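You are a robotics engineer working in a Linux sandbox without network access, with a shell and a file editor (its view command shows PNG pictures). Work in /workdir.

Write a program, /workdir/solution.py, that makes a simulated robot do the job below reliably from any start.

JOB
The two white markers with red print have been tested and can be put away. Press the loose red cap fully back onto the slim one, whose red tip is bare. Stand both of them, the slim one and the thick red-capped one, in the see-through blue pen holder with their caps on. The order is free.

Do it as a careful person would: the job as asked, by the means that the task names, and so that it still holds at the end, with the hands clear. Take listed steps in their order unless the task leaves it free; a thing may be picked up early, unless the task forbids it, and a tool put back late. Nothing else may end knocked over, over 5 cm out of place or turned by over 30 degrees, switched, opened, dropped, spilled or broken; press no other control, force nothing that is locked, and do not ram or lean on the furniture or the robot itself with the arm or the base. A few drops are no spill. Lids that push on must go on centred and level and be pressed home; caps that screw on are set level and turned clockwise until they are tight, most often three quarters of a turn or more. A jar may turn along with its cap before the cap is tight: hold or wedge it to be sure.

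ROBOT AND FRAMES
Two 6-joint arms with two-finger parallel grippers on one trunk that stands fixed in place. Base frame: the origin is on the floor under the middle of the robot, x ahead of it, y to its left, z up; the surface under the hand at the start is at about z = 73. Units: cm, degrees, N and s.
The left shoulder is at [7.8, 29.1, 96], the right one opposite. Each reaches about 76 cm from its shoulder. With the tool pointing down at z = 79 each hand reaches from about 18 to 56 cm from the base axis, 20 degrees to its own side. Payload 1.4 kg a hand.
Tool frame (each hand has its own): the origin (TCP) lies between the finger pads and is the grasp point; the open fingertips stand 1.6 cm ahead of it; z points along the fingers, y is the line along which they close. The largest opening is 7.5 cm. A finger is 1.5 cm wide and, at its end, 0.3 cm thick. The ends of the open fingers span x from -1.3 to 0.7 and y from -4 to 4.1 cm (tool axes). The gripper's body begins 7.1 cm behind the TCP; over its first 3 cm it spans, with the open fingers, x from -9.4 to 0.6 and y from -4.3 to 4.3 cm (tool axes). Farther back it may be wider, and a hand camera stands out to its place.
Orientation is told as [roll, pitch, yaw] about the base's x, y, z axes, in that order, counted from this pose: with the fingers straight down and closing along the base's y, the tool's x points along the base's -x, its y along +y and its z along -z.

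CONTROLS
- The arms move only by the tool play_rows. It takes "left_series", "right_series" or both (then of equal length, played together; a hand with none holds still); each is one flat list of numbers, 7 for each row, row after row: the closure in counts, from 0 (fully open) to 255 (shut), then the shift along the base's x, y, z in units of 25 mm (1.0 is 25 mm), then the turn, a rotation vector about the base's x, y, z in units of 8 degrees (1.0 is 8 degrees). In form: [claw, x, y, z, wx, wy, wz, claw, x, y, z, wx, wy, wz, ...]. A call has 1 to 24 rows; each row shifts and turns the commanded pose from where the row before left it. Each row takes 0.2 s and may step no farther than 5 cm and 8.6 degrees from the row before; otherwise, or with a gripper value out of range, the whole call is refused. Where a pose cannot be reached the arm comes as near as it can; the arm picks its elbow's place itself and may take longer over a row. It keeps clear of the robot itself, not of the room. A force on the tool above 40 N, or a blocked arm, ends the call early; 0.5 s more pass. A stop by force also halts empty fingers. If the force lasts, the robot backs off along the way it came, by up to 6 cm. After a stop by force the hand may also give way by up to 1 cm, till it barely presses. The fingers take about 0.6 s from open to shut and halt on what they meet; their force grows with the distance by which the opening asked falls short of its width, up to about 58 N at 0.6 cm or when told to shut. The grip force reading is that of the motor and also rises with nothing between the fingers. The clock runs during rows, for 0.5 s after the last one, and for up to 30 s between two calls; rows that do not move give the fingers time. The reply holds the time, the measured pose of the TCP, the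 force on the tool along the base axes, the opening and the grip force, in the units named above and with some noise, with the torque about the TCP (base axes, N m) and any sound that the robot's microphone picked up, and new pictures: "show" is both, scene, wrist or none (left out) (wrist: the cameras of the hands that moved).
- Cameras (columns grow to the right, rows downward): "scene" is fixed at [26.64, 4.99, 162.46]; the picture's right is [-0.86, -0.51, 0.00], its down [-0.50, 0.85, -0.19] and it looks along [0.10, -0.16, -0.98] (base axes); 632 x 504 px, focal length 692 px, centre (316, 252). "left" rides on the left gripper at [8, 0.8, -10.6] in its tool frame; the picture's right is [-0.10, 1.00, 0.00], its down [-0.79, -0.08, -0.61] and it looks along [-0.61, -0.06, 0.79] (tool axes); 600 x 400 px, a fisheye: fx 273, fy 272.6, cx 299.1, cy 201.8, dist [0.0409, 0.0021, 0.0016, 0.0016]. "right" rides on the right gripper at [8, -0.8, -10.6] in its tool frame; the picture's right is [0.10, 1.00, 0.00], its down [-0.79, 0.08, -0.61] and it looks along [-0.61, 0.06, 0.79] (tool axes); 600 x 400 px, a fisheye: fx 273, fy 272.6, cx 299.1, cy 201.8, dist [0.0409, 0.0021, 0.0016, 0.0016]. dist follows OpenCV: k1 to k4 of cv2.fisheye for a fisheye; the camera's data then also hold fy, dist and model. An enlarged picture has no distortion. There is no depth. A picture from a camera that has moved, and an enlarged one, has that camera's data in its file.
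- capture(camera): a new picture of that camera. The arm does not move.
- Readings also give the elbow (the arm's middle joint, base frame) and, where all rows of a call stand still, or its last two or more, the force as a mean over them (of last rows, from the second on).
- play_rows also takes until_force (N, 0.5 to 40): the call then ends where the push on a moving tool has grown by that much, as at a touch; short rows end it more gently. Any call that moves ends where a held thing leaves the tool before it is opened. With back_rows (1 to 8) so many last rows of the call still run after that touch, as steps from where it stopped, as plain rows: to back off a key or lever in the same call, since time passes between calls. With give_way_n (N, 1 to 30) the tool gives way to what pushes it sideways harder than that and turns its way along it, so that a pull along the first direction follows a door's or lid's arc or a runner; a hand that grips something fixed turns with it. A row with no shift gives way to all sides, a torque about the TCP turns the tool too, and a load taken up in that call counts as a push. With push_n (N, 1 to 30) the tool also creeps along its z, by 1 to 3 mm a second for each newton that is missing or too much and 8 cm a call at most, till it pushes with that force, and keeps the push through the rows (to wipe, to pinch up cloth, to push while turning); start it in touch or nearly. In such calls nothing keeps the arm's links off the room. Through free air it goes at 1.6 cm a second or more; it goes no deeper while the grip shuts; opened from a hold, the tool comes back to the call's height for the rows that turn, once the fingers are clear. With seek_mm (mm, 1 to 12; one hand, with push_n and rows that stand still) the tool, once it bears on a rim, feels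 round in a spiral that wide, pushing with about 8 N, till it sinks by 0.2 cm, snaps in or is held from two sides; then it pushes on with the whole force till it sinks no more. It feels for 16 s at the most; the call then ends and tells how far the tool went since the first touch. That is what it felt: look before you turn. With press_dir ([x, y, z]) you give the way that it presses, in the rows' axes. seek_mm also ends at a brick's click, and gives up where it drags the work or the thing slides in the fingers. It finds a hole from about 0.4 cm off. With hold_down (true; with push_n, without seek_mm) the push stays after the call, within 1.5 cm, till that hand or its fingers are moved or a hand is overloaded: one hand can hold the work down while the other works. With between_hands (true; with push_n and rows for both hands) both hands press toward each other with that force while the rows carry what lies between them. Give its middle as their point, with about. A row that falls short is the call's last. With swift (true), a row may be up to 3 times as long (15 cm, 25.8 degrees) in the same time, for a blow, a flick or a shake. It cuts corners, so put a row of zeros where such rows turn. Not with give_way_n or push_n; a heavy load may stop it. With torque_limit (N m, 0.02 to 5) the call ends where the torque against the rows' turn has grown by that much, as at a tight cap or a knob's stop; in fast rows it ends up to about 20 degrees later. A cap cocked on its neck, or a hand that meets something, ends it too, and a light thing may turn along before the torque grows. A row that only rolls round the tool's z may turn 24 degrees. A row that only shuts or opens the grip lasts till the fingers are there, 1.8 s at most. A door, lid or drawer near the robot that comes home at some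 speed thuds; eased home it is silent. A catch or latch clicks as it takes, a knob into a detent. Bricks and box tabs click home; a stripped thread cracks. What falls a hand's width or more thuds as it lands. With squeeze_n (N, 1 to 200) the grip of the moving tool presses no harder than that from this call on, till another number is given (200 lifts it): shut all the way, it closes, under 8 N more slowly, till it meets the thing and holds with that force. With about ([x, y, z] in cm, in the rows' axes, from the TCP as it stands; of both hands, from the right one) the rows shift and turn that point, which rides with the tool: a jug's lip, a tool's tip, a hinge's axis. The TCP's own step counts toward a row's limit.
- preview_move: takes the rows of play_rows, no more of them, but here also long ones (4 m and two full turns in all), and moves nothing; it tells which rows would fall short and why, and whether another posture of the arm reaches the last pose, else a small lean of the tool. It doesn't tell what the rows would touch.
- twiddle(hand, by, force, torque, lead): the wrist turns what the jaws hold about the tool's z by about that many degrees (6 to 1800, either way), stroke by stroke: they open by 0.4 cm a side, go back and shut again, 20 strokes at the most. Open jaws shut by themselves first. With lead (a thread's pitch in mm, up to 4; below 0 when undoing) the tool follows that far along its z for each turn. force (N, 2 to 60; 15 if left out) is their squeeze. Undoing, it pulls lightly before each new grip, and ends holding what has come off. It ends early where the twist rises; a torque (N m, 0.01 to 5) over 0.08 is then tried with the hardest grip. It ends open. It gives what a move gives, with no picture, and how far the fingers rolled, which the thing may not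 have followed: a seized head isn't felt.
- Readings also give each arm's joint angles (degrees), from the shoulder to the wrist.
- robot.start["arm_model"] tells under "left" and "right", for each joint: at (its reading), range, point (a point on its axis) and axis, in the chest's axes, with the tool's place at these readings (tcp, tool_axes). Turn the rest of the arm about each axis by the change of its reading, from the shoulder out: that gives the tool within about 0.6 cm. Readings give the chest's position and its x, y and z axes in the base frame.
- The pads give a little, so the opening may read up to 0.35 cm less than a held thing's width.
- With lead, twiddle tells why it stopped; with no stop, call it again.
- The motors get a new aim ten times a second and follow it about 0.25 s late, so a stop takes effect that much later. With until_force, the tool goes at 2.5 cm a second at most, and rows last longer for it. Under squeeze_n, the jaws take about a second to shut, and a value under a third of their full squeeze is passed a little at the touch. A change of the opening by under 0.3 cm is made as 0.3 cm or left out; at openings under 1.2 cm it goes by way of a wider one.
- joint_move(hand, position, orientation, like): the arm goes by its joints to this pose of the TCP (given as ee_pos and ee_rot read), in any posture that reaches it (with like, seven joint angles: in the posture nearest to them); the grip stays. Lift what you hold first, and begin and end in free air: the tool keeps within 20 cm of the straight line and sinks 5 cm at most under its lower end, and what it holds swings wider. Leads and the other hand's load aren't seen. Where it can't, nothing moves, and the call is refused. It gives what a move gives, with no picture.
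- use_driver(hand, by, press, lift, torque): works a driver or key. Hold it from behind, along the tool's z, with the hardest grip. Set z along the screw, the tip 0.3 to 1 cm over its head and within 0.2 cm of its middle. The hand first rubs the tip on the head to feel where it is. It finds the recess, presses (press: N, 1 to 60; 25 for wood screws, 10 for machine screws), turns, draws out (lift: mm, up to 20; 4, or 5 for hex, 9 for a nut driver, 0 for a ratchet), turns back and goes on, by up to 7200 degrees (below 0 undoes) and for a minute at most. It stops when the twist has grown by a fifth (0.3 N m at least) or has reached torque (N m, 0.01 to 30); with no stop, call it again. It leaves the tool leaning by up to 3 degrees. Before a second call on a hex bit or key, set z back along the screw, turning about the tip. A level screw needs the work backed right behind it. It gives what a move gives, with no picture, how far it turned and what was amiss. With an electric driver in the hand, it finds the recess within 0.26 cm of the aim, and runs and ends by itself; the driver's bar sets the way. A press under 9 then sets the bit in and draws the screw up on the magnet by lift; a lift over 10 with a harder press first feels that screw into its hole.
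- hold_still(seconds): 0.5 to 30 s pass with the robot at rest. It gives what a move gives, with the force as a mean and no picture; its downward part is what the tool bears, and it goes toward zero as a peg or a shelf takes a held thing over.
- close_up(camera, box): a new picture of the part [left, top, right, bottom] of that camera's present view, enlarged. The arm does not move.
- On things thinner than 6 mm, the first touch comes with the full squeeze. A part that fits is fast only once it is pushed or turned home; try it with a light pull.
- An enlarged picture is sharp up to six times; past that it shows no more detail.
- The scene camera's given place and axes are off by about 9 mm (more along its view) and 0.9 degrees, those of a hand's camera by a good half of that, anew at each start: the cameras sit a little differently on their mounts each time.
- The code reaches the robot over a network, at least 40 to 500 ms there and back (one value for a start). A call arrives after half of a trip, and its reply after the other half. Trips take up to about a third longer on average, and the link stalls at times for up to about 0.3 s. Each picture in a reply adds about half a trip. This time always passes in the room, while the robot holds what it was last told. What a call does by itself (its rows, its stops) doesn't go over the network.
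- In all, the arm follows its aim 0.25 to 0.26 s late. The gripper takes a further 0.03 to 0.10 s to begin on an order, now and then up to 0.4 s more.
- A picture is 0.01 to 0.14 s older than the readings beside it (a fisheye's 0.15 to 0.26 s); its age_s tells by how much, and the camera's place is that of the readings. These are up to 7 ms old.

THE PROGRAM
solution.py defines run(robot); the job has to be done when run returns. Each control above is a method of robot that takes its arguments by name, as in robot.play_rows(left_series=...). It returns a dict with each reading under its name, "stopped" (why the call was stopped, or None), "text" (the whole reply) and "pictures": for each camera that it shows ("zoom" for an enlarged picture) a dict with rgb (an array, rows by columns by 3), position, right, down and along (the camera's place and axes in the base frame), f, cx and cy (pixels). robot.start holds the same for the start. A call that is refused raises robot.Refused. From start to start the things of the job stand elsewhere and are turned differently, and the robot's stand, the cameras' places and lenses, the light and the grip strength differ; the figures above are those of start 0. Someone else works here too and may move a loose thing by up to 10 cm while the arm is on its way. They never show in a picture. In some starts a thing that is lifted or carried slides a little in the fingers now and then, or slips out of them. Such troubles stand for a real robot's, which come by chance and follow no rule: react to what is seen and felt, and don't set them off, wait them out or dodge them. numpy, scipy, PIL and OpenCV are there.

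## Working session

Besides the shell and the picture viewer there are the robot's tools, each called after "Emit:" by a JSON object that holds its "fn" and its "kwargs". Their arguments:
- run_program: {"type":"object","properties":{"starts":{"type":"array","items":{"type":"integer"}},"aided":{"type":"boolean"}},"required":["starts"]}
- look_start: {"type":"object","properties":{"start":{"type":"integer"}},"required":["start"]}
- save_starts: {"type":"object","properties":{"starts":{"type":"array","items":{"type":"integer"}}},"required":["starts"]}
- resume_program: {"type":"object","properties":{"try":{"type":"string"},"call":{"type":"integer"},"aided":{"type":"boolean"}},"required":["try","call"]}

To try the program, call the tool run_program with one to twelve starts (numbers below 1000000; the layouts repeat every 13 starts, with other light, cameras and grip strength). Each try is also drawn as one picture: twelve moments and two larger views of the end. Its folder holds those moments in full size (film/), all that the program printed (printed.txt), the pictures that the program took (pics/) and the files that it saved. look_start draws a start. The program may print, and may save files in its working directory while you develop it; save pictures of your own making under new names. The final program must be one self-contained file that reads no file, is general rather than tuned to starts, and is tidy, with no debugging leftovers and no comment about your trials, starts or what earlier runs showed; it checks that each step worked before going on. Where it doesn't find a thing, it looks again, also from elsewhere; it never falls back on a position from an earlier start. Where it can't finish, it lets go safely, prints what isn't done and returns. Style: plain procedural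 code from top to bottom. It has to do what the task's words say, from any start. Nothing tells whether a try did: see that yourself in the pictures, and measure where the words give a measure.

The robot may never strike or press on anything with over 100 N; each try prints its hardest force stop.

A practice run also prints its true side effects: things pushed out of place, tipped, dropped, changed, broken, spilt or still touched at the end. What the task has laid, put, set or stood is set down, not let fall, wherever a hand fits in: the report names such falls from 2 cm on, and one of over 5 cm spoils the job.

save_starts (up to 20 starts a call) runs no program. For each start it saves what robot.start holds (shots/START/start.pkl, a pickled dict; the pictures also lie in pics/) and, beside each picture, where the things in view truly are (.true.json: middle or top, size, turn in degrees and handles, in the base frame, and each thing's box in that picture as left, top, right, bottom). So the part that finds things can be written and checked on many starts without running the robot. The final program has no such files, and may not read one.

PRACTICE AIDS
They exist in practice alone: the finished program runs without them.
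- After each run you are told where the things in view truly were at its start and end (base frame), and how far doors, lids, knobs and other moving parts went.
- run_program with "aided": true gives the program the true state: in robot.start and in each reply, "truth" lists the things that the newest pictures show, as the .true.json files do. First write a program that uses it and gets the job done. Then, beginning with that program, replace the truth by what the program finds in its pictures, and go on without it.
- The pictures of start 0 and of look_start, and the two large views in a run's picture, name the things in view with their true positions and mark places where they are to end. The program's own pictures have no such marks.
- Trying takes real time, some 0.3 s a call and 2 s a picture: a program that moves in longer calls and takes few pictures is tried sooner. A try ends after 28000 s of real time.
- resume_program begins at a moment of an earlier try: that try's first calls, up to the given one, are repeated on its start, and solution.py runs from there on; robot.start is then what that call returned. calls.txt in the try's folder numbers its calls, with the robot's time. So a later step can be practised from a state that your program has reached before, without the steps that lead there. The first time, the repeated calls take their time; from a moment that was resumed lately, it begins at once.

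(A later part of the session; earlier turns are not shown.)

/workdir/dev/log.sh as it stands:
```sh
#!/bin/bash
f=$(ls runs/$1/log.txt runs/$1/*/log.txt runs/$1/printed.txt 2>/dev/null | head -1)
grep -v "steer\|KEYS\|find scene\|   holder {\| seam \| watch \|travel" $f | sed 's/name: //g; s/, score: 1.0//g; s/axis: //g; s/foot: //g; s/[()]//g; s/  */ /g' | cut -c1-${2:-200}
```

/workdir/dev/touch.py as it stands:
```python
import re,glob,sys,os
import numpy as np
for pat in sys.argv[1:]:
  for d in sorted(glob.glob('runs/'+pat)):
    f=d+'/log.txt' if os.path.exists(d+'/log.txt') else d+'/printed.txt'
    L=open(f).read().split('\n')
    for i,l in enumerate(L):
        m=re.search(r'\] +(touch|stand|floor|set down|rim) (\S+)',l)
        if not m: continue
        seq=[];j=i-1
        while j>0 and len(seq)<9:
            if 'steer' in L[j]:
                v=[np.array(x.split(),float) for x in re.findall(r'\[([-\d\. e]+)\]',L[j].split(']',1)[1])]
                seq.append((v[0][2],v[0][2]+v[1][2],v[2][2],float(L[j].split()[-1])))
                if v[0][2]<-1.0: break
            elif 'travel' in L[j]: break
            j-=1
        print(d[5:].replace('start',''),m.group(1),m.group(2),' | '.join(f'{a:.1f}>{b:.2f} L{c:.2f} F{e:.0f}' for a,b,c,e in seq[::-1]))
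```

```bash
cd /workdir && python3 - <<'EOF'
import re,glob,collections,numpy as np
S=collections.defaultdict(list)
for f in sorted(glob.glob('runs/021*/log.txt')+glob.glob('runs/01[68]*/printed.txt')+glob.glob('runs/020*/printed.txt')):
    for l in open(f):
        if 'SURVEY' in l:
            for n,s in re.findall(r'(\w+) mid .*? score (\d\.\d+)',l): S['survey '+n].append(float(s))
        m=re.search(r'(pick|in holder \w+|seat|nib for left) (\w+) mid .*? score (\d\.\d+)',l)
        if m: S[m.group(1)[:9]+' '+m.group(2)].append(float(m.group(3)))
        m=re.search(r'grip \w+ \{name: (\w+).*-> .*score: (\d\.\d+)',l)
        if m: S['grip '+m.group(1)].append(float(m.group(2)))
        m=re.search(r'sight (\w+) bare .*? score (\d\.\d+) cap .*? score (\d\.\d+)',l)
        if m and '021' in f: S['sight marker '+m.group(1)].append(float(m.group(2))); S['sight cap '+m.group(1)].append(float(m.group(3)))
        m=re.search(r'seam (\S+) body (\S+)',l)
        if m: S['seam'].append(float(m.group(1))); S['body'].append(float(m.group(2)))
        m=re.search(r'find scene rough (\S+) (\w+) mid .*? score (\d\.\d+)',l)
        if m and float(m.group(3))<0.7: S['rejected '+m.group(2)].append(float(m.group(3)))
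for k in sorted(S): print(k,len(S[k]),np.sort(S[k])[:5] if 'rej' not in k else np.sort(S[k])[-8:],'med',np.median(S[k]))
EOF
for s in 202 203 210; do echo == $s; dev/log.sh 021_start$s 150 | grep -B9 "FAILED cap_marker" | grep -v TRUTH; done
```

```text
body 95 [0.33 0.37 0.4  0.45 0.46] med 0.59
grip bare 59 [0.48 0.49 0.5  0.5  0.5 ] med 0.56
grip cap 56 [0.59 0.64 0.64 0.66 0.73] med 0.875
grip slim 26 [0.49 0.55 0.56 0.57 0.57] med 0.755
grip thick 35 [0.49 0.5  0.5  0.51 0.52] med 0.6
in holder slim 12 [0.78 0.81 0.84 0.86 0.89] med 0.9299999999999999
in holder thick 14 [0.84 0.86 0.88 0.88 0.94] med 0.95
nib for l bare 35 [0.87 0.87 0.87 0.87 0.87] med 0.92
pick bare 50 [0.71 0.75 0.75 0.76 0.76] med 0.925
pick cap 42 [0.76 0.77 0.78 0.78 0.79] med 0.895
pick slim 24 [0.77 0.81 0.81 0.84 0.84] med 0.94
pick thick 38 [0.73 0.73 0.74 0.76 0.8 ] med 0.87
rejected bare 7 [0.   0.   0.   0.   0.2  0.22 0.53] med 0.0
rejected cap 4 [0.07 0.1  0.26 0.32] med 0.18
rejected slim 30 [0.25 0.26 0.28 0.29 0.3  0.31 0.33 0.47] med 0.2
rejected thick 30 [0.19 0.2  0.23 0.24 0.3  0.31 0.32 0.54] med 0.16
seam 95 [0.58 0.7  0.79 0.82 0.83] med 0.93
seat cap 13 [0.39 0.7  0.74 0.74 0.75] med 0.78
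sight cap left 90 [0.75 0.77 0.77 0.77 0.78] med 0.88
sight cap right 90 [0.32 0.38 0.39 0.41 0.42] med 0.685
sight marker left 90 [0.42 0.43 0.43 0.43 0.45] med 0.695
sight marker right 90 [0.48 0.48 0.48 0.48 0.49] med 0.6
survey bare 50 [0.53 0.82 0.83 0.84 0.86] med 0.95
survey cap 46 [0.77 0.8  0.81 0.83 0.84] med 0.89
survey slim 13 [0.47 0.89 0.9  0.92 0.92] med 0.93
survey thick 32 [0.74 0.74 0.74 0.75 0.76] med 0.885
== 202
[85|70] take bare 0.43, right, {bare, [-7.35, 0. , 3.57], [ 0.94, 0. , -0.34]}, [-1., 0., 0.]
[88|72] pick bare mid [44.81 -6.33 74.11] axis [ 0.04 -1. -0.03] score 0.95 at [44.9 -7.34 82.15]
[90|74] pick bare mid [45.03 -6.68 74.13] axis [ 0.03 -1. -0.05] score 0.91 at [44.85 -8.16 77.79]
[97|82] touch -0.01
[98|83] gap 1.14
[100|85] grip right {bare, [-7.35, 0. , 3.57], [ 0.94, 0. , -0.34]} -> {bare, [-7.32, 0.17, 3.62], [ 0.94, -0.01, -0.35], score: 0.70} gap 1.14
[100|85] capping 0.69, [31., 8., 73.], [0.87, 0.5 , 0. ], [ 0.82, -0.57, 0. ]
[107|88] grip right {bare, [-7.32, 0.17, 3.62], [ 0.94, -0.01, -0.35], score: 0.70} -> {bare, [-7.51, 0.21, 3.64], [ 0.94, -0. , -0.35], score: 0.48} 
[112|93] stand 1.84
[112|93] FAILED cap_marker 
[116|96] SURVEY [55.77 -0.57 83.9 ] []
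[116|96] capping 0.77, [29., 8., 73.], [0.87, 0.5 , 0. ], [ 0.82, -0.57, 0. ]
[122|98] grip right {bare, [-7.51, 0.21, 3.64], [ 0.94, -0. , -0.35], score: 0.48} -> {bare, [-7.51, 0.19, 3.69], [ 0.94, 0. , -0.35], score: 0.50} ga
[126|102] stand 1.82
[126|102] FAILED cap_marker 
== 203
[190|130] sight left bare mid [26.13 -1.78 78.85] axis [-0.02 0.04 1. ] score 0.59 cap mid [26.68 -1.08 85.3 ] axis [-0.1 -0.02 0.99] score 0.77
[190|130] offset [ 0.03 -0.06 0.03] resid [ 0.01 -0.02 0.01 0.02] tilts [ 3.83 -0.08] lean [ 3.28 2.55 -0. ]
[190|130] thread halt 3 mouth 9.72 miss [ 0.03 -0.06 -0. ] 0.06 lean 4.15 way [0.03 0.04 1. ]
[196|134] press 7 [-0.04 0.05 -0.06] F [0.9, -1.1, 7.9] R [27.69 -2.88 80.96]
[198|135] press 14 [-0.08 0.08 -0.2 ] F [-1.5, 0.8, 14.6] R [27.69 -2.88 80.95]
[199|136] press 21 [-0.18 0.09 -0.29] F [-2.0, 4.0, 21.0] R [27.69 -2.9 80.93]
[200|137] press 28 [-0.43 0.28 -0.86] F [1.0, 1.2, 26.6] R [27.69 -2.9 80.93]
[210|140] FAILED cap_marker 
== 210
[95|65] take bare 1.77, right, {bare, [-7.35, 0. , 3.57], [ 0.94, 0. , -0.34]}, [-0.96, 0.01, -0.29]
[99|67] pick bare mid [39.21 -5.44 73.99] axis [ 0.01 -1. -0.01] score 0.90 at [39.77 -6.77 82.13]
[101|69] pick bare mid [39.38 -5.82 73.89] axis [-0. -1. -0.03] score 0.76 at [38.82 -7.28 77.65]
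[108|75] touch 0.78
[110|76] gap 1.15
[112|78] grip right {bare, [-7.35, 0. , 3.57], [ 0.94, 0. , -0.34]} -> {bare, [-6.83, 0.2 , 3.58], [ 0.93, -0.01, -0.36], score: 0.52} gap 1.15
[112|78] capping 1.05, [27., 6., 73.], [0.87, 0.5 , 0. ], [ 0.82, -0.57, 0. ]
[120|81] grip right {bare, [-6.83, 0.2 , 3.58], [ 0.93, -0.01, -0.36], score: 0.52} -> {bare, [-6.71, 0.32, 3.58], [ 0.93, -0.01, -0.36], score: 0.59}
[126|85] stand 1.92
[126|85] FAILED cap_marker 
```

```bash
cd /workdir && for s in 200 202 203 204 205 206 207 208 209 210 211; do echo "== $s: $(dev/log.sh 021_start$s 110 | awk '/\] stand/{printf "stand %s ", $3; w=1} w&&/TRUTH slim/{printf "%s %s %s %s %s | ", $4,$5,$6,$7,$8; w=0}')"; done;  dev/log.sh 021_start203 150 | grep "thread\|TRUTH slim\|press\|grip left\|seat\|TEXT" | sed -n 3,60p; python3 dev/touch.py '021_start20[2]' '021_start210' | grep stand | cut -c1-200
```

```text
== 200: stand 0.15 [29.8, 7.7, 79.4] y63 t3; | 
== 202: stand 1.84 stand 1.82 stand 1.7 [31.0, 8.2, 79.4] y64 t4; | 
== 203: stand 0.02 [27.3, -1.8, 79.4] y-19 t4; | stand -0.12 [29.3, 0.1, 79.4] y-19 t3; | 
== 204: stand -0.38 [31.0, 7.8, 79.4] y37 t2; | 
== 205: stand -0.85 [30.9, 4.1, 79.4] y64 t3; | 
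== 206: stand -0.32 [26.7, 0.3, 79.4] y-59 t5; | 
== 207: stand -0.15 [31.7, 7.3, 79.4] y16 t2; | 
== 208: stand 0.26 [35.7, 1.6, 79.4] y58 t3; | 
== 209: stand -0.45 [25.9, 5.8, 79.4] y-82 t8; | 
== 210: stand 1.92 stand 1.67 [26.9, 6.5, 79.4] y5 t6; | 
== 211: stand -0.44 [31.2, 0.3, 79.4] y49 t2; | 
[103|67] grip left {cap, [0.75, 0. , 3.6 ], [-0.37, 0. , -0.93]} -> {cap, [ 0.51, -0.57, 3.02], [-0.37, -0.01, -0.93], score: 0.84} gap 1.36
[151|95] grip left {cap, [ 0.51, -0.57, 3.02], [-0.37, -0.01, -0.93], score: 0.84} -> {cap, [ 0.51, -0.57, 3.01], [-0.37, -0.01, -0.93], score: 0.85} 
[155|100] thread halt 0 mouth 13.92 miss [-0.92 -0.61 -0.02] 1.11 lean 2.22 way [-0. -0.02 1. ]
[155|100] TRUTH slim [27.3, -1.8, 79.4] y-19 t4; cap [26.3, -1.9, 88.9] y152 t1
[162|105] thread halt 0 mouth 13.57 miss [ 0.1 -0.07 -0. ] 0.12 lean 0.6 way [ 0. -0. 1.]
[162|105] TRUTH slim [27.3, -1.8, 79.4] y-19 t4; cap [27.4, -1.3, 88.7] y154 t3
[169|111] thread halt 1 mouth 12.19 miss [-0.13 0.06 0. ] 0.14 lean 0.55 way [-0.04 0.01 1. ]
[169|111] TRUTH slim [27.3, -1.8, 79.4] y-19 t4; cap [27.2, -1.2, 87.3] y154 t3
[175|117] thread halt 2 mouth 10.88 miss [0.05 0.12 0. ] 0.13 lean 1.35 way [-0.02 0.04 1. ]
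[175|117] TRUTH slim [27.3, -1.8, 79.4] y-19 t3; cap [27.4, -1.3, 86.0] y154 t3
[179|121] thread halt 2 mouth 10.86 miss [0.07 0.06 0. ] 0.09 lean 2.7 way [-0.01 0.04 1. ]
[179|121] TRUTH slim [27.3, -1.8, 79.4] y-19 t3; cap [27.4, -1.3, 85.9] y155 t2
[185|126] thread halt 2 mouth 10.63 miss [-0.06 0.03 0. ] 0.07 lean 2.73 way [-0.02 0.04 1. ]
[185|126] TRUTH slim [27.3, -1.8, 79.4] y-19 t3; cap [27.2, -1.4, 85.7] y154 t2
[190|130] thread halt 3 mouth 9.72 miss [ 0.03 -0.06 -0. ] 0.06 lean 4.15 way [0.03 0.04 1. ]
[190|130] TRUTH slim [27.3, -1.8, 79.4] y-19 t3; cap [27.2, -1.6, 84.8] y154 t4
[196|134] press 7 [-0.04 0.05 -0.06] F [0.9, -1.1, 7.9] R [27.69 -2.88 80.96]
[198|135] press 14 [-0.08 0.08 -0.2 ] F [-1.5, 0.8, 14.6] R [27.69 -2.88 80.95]
[199|136] press 21 [-0.18 0.09 -0.29] F [-2.0, 4.0, 21.0] R [27.69 -2.9 80.93]
[200|137] press 28 [-0.43 0.28 -0.86] F [1.0, 1.2, 26.6] R [27.69 -2.9 80.93]
[205|139] TRUTH slim [27.3, -1.8, 79.4] y-19 t3; cap [27.2, -1.6, 84.8] y154 t4
[235|155] grip left {cap, [ 0.51, -0.57, 3.01], [-0.37, -0.01, -0.93], score: 0.85} -> {cap, [ 0.48, -0.59, 2.94], [-0.37, -0.01, -0.93], score: 0.89}
[239|159] thread halt 0 mouth 13.62 miss [-0.95 -0.49 -0.01] 1.07 lean 2.29 way [-0. -0.02 1. ]
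[239|159] TRUTH slim [29.3, 0.1, 79.4] y-19 t3; cap [28.3, 0.0, 88.6] y156 t2
[243|163] thread halt 0 mouth 13.62 miss [-0.03 0.06 0. ] 0.06 lean 0.61 way [ 0. -0.03 1. ]
[243|163] TRUTH slim [29.3, 0.1, 79.4] y-19 t3; cap [29.3, 0.6, 88.7] y156 t2
[250|169] thread halt 1 mouth 12.09 miss [-0.07 0.26 0.01] 0.26 lean 0.43 way [-0.02 -0. 1. ]
[250|169] TRUTH slim [29.3, 0.1, 79.4] y-19 t3; cap [29.3, 0.8, 87.2] y156 t2
[256|174] thread halt 1 mouth 12.32 miss [ 0.13 -0.06 -0. ] 0.15 lean 0.15 way [-0.02 -0. 1. ]
[256|174] TRUTH slim [29.3, 0.2, 79.4] y-19 t3; cap [29.4, 0.5, 87.4] y156 t2
[263|180] thread halt 2 mouth 10.81 miss [-0.02 0.12 0. ] 0.12 lean 4.51 way [-0.02 0.03 1. ]
[263|180] TRUTH slim [29.3, 0.2, 79.4] y-19 t3; cap [29.3, 0.6, 85.9] y156 t2
[268|185] thread halt 2 mouth 10.89 miss [ 0.08 -0.16 -0. ] 0.18 lean 3.38 way [-0.02 0.03 1. ]
[268|185] TRUTH slim [29.3, 0.2, 79.4] y-19 t3; cap [29.5, 0.5, 85.9] y156 t7
[274|190] thread halt 2 mouth 10.88 miss [0.04 0.01 0. ] 0.04 lean 3.63 way [-0.02 0.03 1. ]
[274|190] TRUTH slim [29.3, 0.2, 79.4] y-19 t3; cap [29.4, 0.6, 85.9] y157 t3
[280|195] thread halt 3 mouth 9.91 miss [-0.03 0.03 0. ] 0.05 lean 0.32 way [-0. 0.05 1. ]
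[280|195] TRUTH slim [29.3, 0.2, 79.4] y-19 t3; cap [29.3, 0.5, 85.0] y156 t1
[288|201] press 7 [-0.04 0. -0.07] F [1.3, -1.1, 9.0] R [29.64 -0.91 80.93]
[290|202] TEXT [heard: snap]
[290|202] press 14 [-0.02 0.1 -0.26] F [-1.6, 1.1, 15.1] R [29.64 -0.91 80.92]
[291|203] press 21 [-0.05 0.02 -0.36] F [-1.5, 1.7, 22.3] R [29.64 -0.91 80.91]
[297|207] seat cap mid [29.05 0.11 84.25] axis [-0. -0.03 1. ] score 0.70 9.15
[297|207] TRUTH slim [29.4, 0.2, 79.4] y-19 t3; cap [29.3, 0.5, 84.5] y156 t3
021_202 stand 1.84 -1.0>-0.68 L-0.05 F3 | -0.4>-0.20 L-0.30 F2 | -0.4>-0.04 L-0.66 F2 | -0.4>-0.01 L-1.05 F1 | -0.4>0.01 L-1.26 F4
021_202 stand 1.82 -1.2>-1.14 L-0.05 F4 | -0.4>-0.01 L-0.50 F3 | -0.4>-0.07 L-0.83 F6 | -0.4>0.00 L-1.23 F3
021_202 stand 1.7 -1.1>-0.94 L0.08 F4 | -0.4>-0.14 L-0.18 F4 | -0.4>0.02 L-0.63 F1 | -0.4>-0.06 L-0.97 F3 | -0.4>-0.03 L-1.33 F5
021_210 stand 1.92 -1.5>-1.31 L-0.17 F4 | -0.4>-0.01 L-0.68 F2 | -0.4>-0.04 L-1.03 F4 | -0.4>0.00 L-1.35 F3
021_210 stand 1.67 -1.1>-1.00 L-0.11 F2 | -0.4>-0.14 L-0.42 F4 | -0.4>-0.02 L-0.80 F3 | -0.4>-0.01 L-1.21 F3 | -0.4>-0.05 L-1.56 F3
```

```bash
cd /workdir && dev/log.sh 021_start200 170 | sed -n '/take slim/,$p' | grep -v "offset\|grip\|pick" | head -50; for s in 205 210; do dev/log.sh 021_start$s 250 | grep -o "^\[[0-9|]*\]\|holder \[.*\|take [a-z]*\|touch.*\|floor.*\|rim.*\|stand.*\|set down.*" | tr '\n' ' ' | sed 's/\(\[[0-9|]*\] \)*\(\[[0-9|]*\] \)/\2/g; s/, 78.4//g; s/ t0//g' | cut -c1-1200; echo; done
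```

```text
[197|160] take slim 1.09, right, {slim, [10.85, 0. , 5.96], [-0.91, 0. , -0.41]}, [0.87, 0.5 , 0. ]
[211|171] touch -0.19
[212|172] gap 1.25
[214|174] insertion right 1.02, [-0.47, -2.41, 0. ], [-0.87, 0.5 , 0. ]
[214|174] lookouts [3.94, [45.19, -5.24, 98.4 ], [54.82, 3.07, 96.4 ]]
[224|178] TRUTH thick [62.5, -5.4, 80.0] y5 t0; slim [61.6, -9.4, 93.1] y-8 t10; holder [61.8, -7.9, 78.4] y90 t0
[226|180] TRUTH thick [62.5, -5.4, 80.0] y5 t0; slim [61.7, -9.4, 93.1] y-8 t10; holder [61.8, -7.9, 78.4] y90 t0
[230|183] TRUTH thick [62.5, -5.4, 80.0] y5 t0; slim [61.0, -9.5, 92.7] y-7 t10; holder [61.8, -7.9, 78.4] y90 t0
[230|183] enter miss [1.12 0.44 2. ] surprise [-0.08 -0.37 0.6 ]
[239|191] rim -0.45
[239|191] TRUTH thick [62.5, -5.4, 80.0] y5 t0; slim [61.0, -9.5, 92.7] y-7 t10; holder [61.8, -7.9, 78.4] y90 t0
[240|193] TRUTH thick [62.5, -5.3, 80.0] y5 t0; slim [61.0, -9.2, 92.3] y-7 t10; holder [61.8, -7.9, 78.4] y90 t0
[243|195] TRUTH thick [62.5, -5.3, 80.0] y5 t0; slim [61.0, -9.2, 92.3] y-7 t10; holder [61.8, -7.9, 78.4] y90 t0
[247|199] TRUTH thick [62.5, -5.3, 80.0] y5 t0; slim [61.5, -10.8, 91.0] y-7 t5; holder [61.8, -7.9, 78.4] y90 t0
[247|199] enter miss [-0.93 2.18 2.46] surprise [-0.42 -0.18 -0.62]
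[256|207] rim -2.14
[256|207] TRUTH thick [62.5, -5.3, 80.0] y5 t0; slim [61.5, -10.8, 91.0] y-7 t5; holder [61.8, -7.9, 78.4] y90 t0
[270|220] floor 0.07
[270|220] TRUTH thick [62.5, -5.3, 80.0] y5 t0; slim [61.5, -10.8, 91.0] y-7 t5; holder [61.8, -7.9, 78.4] y90 t0
[275|224] in holder left slim mid [ 60.76 -10.33 80.4 ] axis [ 0.02 -0.02 1. ] score 0.96
[282|232] SURVEY [63.03 -7.81 83.9 ] []
[282|232] TRUTH thick [62.5, -5.3, 80.0] y5 t0; slim [62.1, -10.0, 79.9] y-7 t0
[282|232] FAILED look_for_strays [thick, slim],
[282|232] TRUTH thick [62.5, -5.3, 80.0] y5 t0; slim [62.1, -10.0, 79.9] y-7 t0
[3|10] holder [54.2, -9.3] y-69 [3|10] take thick [19|20] touch 1.14 [32|28] holder [54.2, -9.3] y-69 [36|30] holder [54.2, -9.3] y-69 [39|33] holder [54.2, -9.3] y-69 [46|40] rim -2.04 [46|40] holder [54.2, -9.3] y-69 [53|47] floor 0.22 [53|47] holder [54.2, -9.3] y-69 [71|63] holder [54.2, -9.3] y-69 [71|63] take cap [90|75] take bare [103|87] touch 1.0 [124|103] stand -0.85 [184|158] set down 0.49 [192|165] holder [54.6, -8.9] y-68 [192|165] take slim [204|175] touch 0.69 [216|182] holder [54.6, -8.9] y-68 [219|184] holder [54.6, -8.9] y-68 [224|188] holder [54.6, -8.9] y-68 [231|195] rim -1.71 [231|195] holder [54.6, -8.9] y-68 [239|203] floor 0.14 [239|203] holder [54.6, -8.9] y-68 [250|216] holder [54.6, -8.9] y-68 [250|216] holder [54.6, -8.9] y-68 

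[4|8] holder [48.6, -3.0] y45 [4|8] take thick [22|17] touch 1.06 [34|24] holder [48.6, -3.0] y45 [38|26] holder [48.6, -3.0] y45 [42|29] holder [48.6, -3.0] y45 [51|36] rim -1.77 [51|36] holder [48.6, -3.0] y45 [61|44] floor 0.19 [61|44] holder [48.6, -3.0] y45 [73|54] holder [48.6, -3.0] y45 [73|54] take cap [95|65] take bare [108|75] touch 0.78 [126|85] stand 1.92 [130|88] holder [49.0, -2.9] y45 [142|95] stand 1.67 [220|152] set down 0.35 [228|159] holder [49.0, -2.9] y45 [228|159] take slim [244|169] touch 0.39 [257|176] holder [49.0, -2.9] y45 [261|178] holder [49.0, -2.9] y45 [266|182] holder [49.0, -2.9] y45 [274|188] rim -1.68 [274|188] holder [49.0, -2.9] y45 [285|197] floor 0.0 [285|197] holder [49.0, -2.9] y45 [297|212] holder [49.0, -2.9] y45 [297|212] holder [49.0, -2.9] y45 
```

```bash
cd /workdir && dev/log.sh 021_start200 250 | grep -o "^\[[0-9|]*\]\|holder \[.*\|take [a-z]*.*\|touch.*\|floor.*\|rim.*\|stand.*\|set down.*" | tr '\n' ' ' | sed 's/\(\[[0-9|]*\] \)*\(\[[0-9|]*\] \)/\2/g; s/, 78.4//g; s/ t0//g' | cut -c1-1300; echo; sed -n '/take slim/,/rim/p' runs/021_start200/log.txt | grep "grip\|watch\|offset\|pick" | sed 's/top: //; s/spin: //; s/score//g; s/axis//g; s/  */ /g; s/[(),:]//g; s/name//g; s/foot//g' | cut -c1-230; grep -A12 "take bare" runs/021_start200/log.txt | cut -c1-170
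```

```text
[4|7] holder [60.0, -8.1] y87 [4|7] take thick 2.25, right, {thick, [10.85, 0. , 5.96], [-0.91, 0. , -0.41]}, [ 0.99, -0.02, 0.16] [20|19] touch -0.13 [34|27] holder [60.0, -8.1] y87 [37|29] holder [60.0, -8.1] y87 [38|31] holder [60.0, -8.1] y87 [44|36] rim -1.94 [44|36] holder [60.0, -8.1] y87 [53|44] floor 0.03 [53|44] holder [60.0, -8.1] y87 [65|54] holder [60.0, -8.1] y87 [65|54] take cap 0.00, left, {cap, [0.75, 0. , 3.6 ], [-0.37, 0. , -0.93]}, [0.64, 0.77, 0. ] [87|67] take bare 0.41, right, {bare, [-7.35, 0. , 3.57], [ 0.94, 0. , -0.34]}, [-1., 0., 0.] [102|80] touch -0.26 [120|93] stand 0.15 [189|153] set down 0.48 [197|160] holder [60.0, -8.1] y87 [197|160] take slim 1.09, right, {slim, [10.85, 0. , 5.96], [-0.91, 0. , -0.41]}, [0.87, 0.5 , 0. ] [211|171] touch -0.19 [224|178] holder [61.8, -7.9] y90 [226|180] holder [61.8, -7.9] y90 [230|183] holder [61.8, -7.9] y90 [239|191] rim -0.45 [239|191] holder [61.8, -7.9] y90 [240|193] holder [61.8, -7.9] y90 [243|195] holder [61.8, -7.9] y90 [247|199] holder [61.8, -7.9] y90 [256|207] rim -2.14 [256|207] holder [61.8, -7.9] y90 [270|220] floor 0.07 [270|220] holder [61.8, -7.9] y90 [282|232] 

[201|162] pick slim mid [ 38.65 -11.29 73.64] [ 0.49 -0.87 0.02] 0.97 at [ 42.09 -16.2 82.12]
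[203|164] pick slim mid [ 38.32 -11.44 73.71] [ 0.49 -0.87 0.03] 0.92 at [ 41.58 -15.85 77.86]
[214|174] grip right { slim  [10.85 0.  5.96]  [-0.91 0.  -0.41]  1.0} -> { slim  [10.82 0.05 6.01]  [-0.91 0.01 -0.42]  0.77} gap 1.34
[220|176] grip right { slim  [10.82 0.05 6.01]  [-0.91 0.01 -0.42]  0.77} -> { slim  [10.86 0.16 5.84]  [-0.92 -0.  -0.4 ]  0.49} gap 1.25
[224|178] watch {[61.27 -8.45 83.6 ] 127.99  0.66  [-0.  -0.02 1. ]} slim mid [ 59.82 -10.32 93.34] [ 0.04 -0.07 1. ] 0.83 own slim mid [ 60.5 -10.62 95.51] [0.06 0.03 1. ] 0.49
[226|180] watch {[61.36 -7.82 84.02] 127.80  0.61  [-0.01 0.01 1. ]} slim mid [60.78 -9.01 93.73] [-0.08 -0.06 0.99] 0.94 own slim mid [ 60.51 -10.61 95.55] [0.06 0.03 1. ] 0.49
[226|180] offset [1.12 0.44 2. ] resid [ 0. 0.08 0.01 -0.08] tilts [2.09 5.76] lean [-4.84 -1.16 -0. ]
[230|183] watch {[61.41 -7.89 83.96] 127.73  0.61  [-0.01 0.01 1. ]} slim mid [ 60.71 -10.15 93.16] [-0.01 -0.02 1. ] 0.91 own slim mid [ 60.19 -10.93 94.9 ] [0.13 0.06 0.99] 0.49
[87|67] take bare ((0.41), right, {name: bare, foot: ([-7.35,  0.  ,  3.57]), axis: ([ 0.94,  0.  , -0.34]), score: 1.0}, ([-1.,  0.,  0.]))
[87|67] travel right [ 51.4  -18.19  81.49] rows 13 spare 0.3
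[91|69]    pick bare mid [ 50.55 -15.36  74.47] axis [-0.   -1.   -0.03] score 0.95 at [ 51.78 -18.23  82.29]
[92|70]       steer r by [-1.24  1.08 -4.03] off [-0.09  0.09 -0.13] 0.5 lag [-0.41  0.06 -0.65] w [0.  1.4 1.4 0.9 0.6 0.7] Fz 1.8
[92|71]    pick bare mid [ 50.27 -15.5   74.48] axis [-0.   -1.   -0.03] score 0.93 at [ 50.45 -17.06  78.13]
[94|72]       steer r by [-0.19 -0.24 -1.37] off [-0.2   0.14 -0.18] 0.8 lag [-0.23 -0.08 -0.46] w [0.1 1.  1.8 1.6 0.3 0. ] Fz 1.7
[95|73]       steer r by [ 0.2  -0.14  0.18] off [-0.1   0.08 -0.2 ] 0.5 lag [ 0.22 -0.16  0.5 ] w [0.1 1.3 1.9 1.7 0.6 0.1] Fz -0.5
[96|74]       steer r by [ 0.1  -0.08 -0.4 ] off [-0.05  0.05  0.02] 0.3 lag [-0.18 -0.32 -0.55] w [0.1 1.5 1.6 1.4 0.8 0. ] Fz 1.9
[97|75]       steer r by [ 0.05 -0.05 -0.4 ] off [0.59 0.18 0.45] 1.1 lag [ 0.23 -0.27 -0.34] w [0.1 1.7 0.9 1.2 0.9 0.2] Fz 0.9
[98|76]       steer r by [-0.59 -0.18 -0.4 ] off [-0.65 -0.21 -0.38] 1.4 lag [-0.15 -0.3  -0.32] w [0.2 1.5 0.3 0.6 0.6 0.3] Fz 1.1
[99|77]       steer r by [ 0.65  0.21 -0.4 ] off [0.3  0.09 0.29] 0.7 lag [-0.06 -0.1  -0.45] w [0.2 1.8 0.2 0.3 0.6 0.4] Fz 1.5
[100|78]       steer r by [-0.3  -0.09 -0.4 ] off [ 0.1  -0.05  0.16] 0.2 lag [-0.36 -0.27 -0.71] w [0.2 1.8 0.  0.  0.5 0.2] Fz 0.8
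[101|79]       steer r by [-0.1   0.05 -0.4 ] off [0.08 0.09 0.33] 0.2 lag [-0.52 -0.14 -1.02] w [0.1 2.1 0.3 0.5 0.4 0.3] Fz 3.2
```

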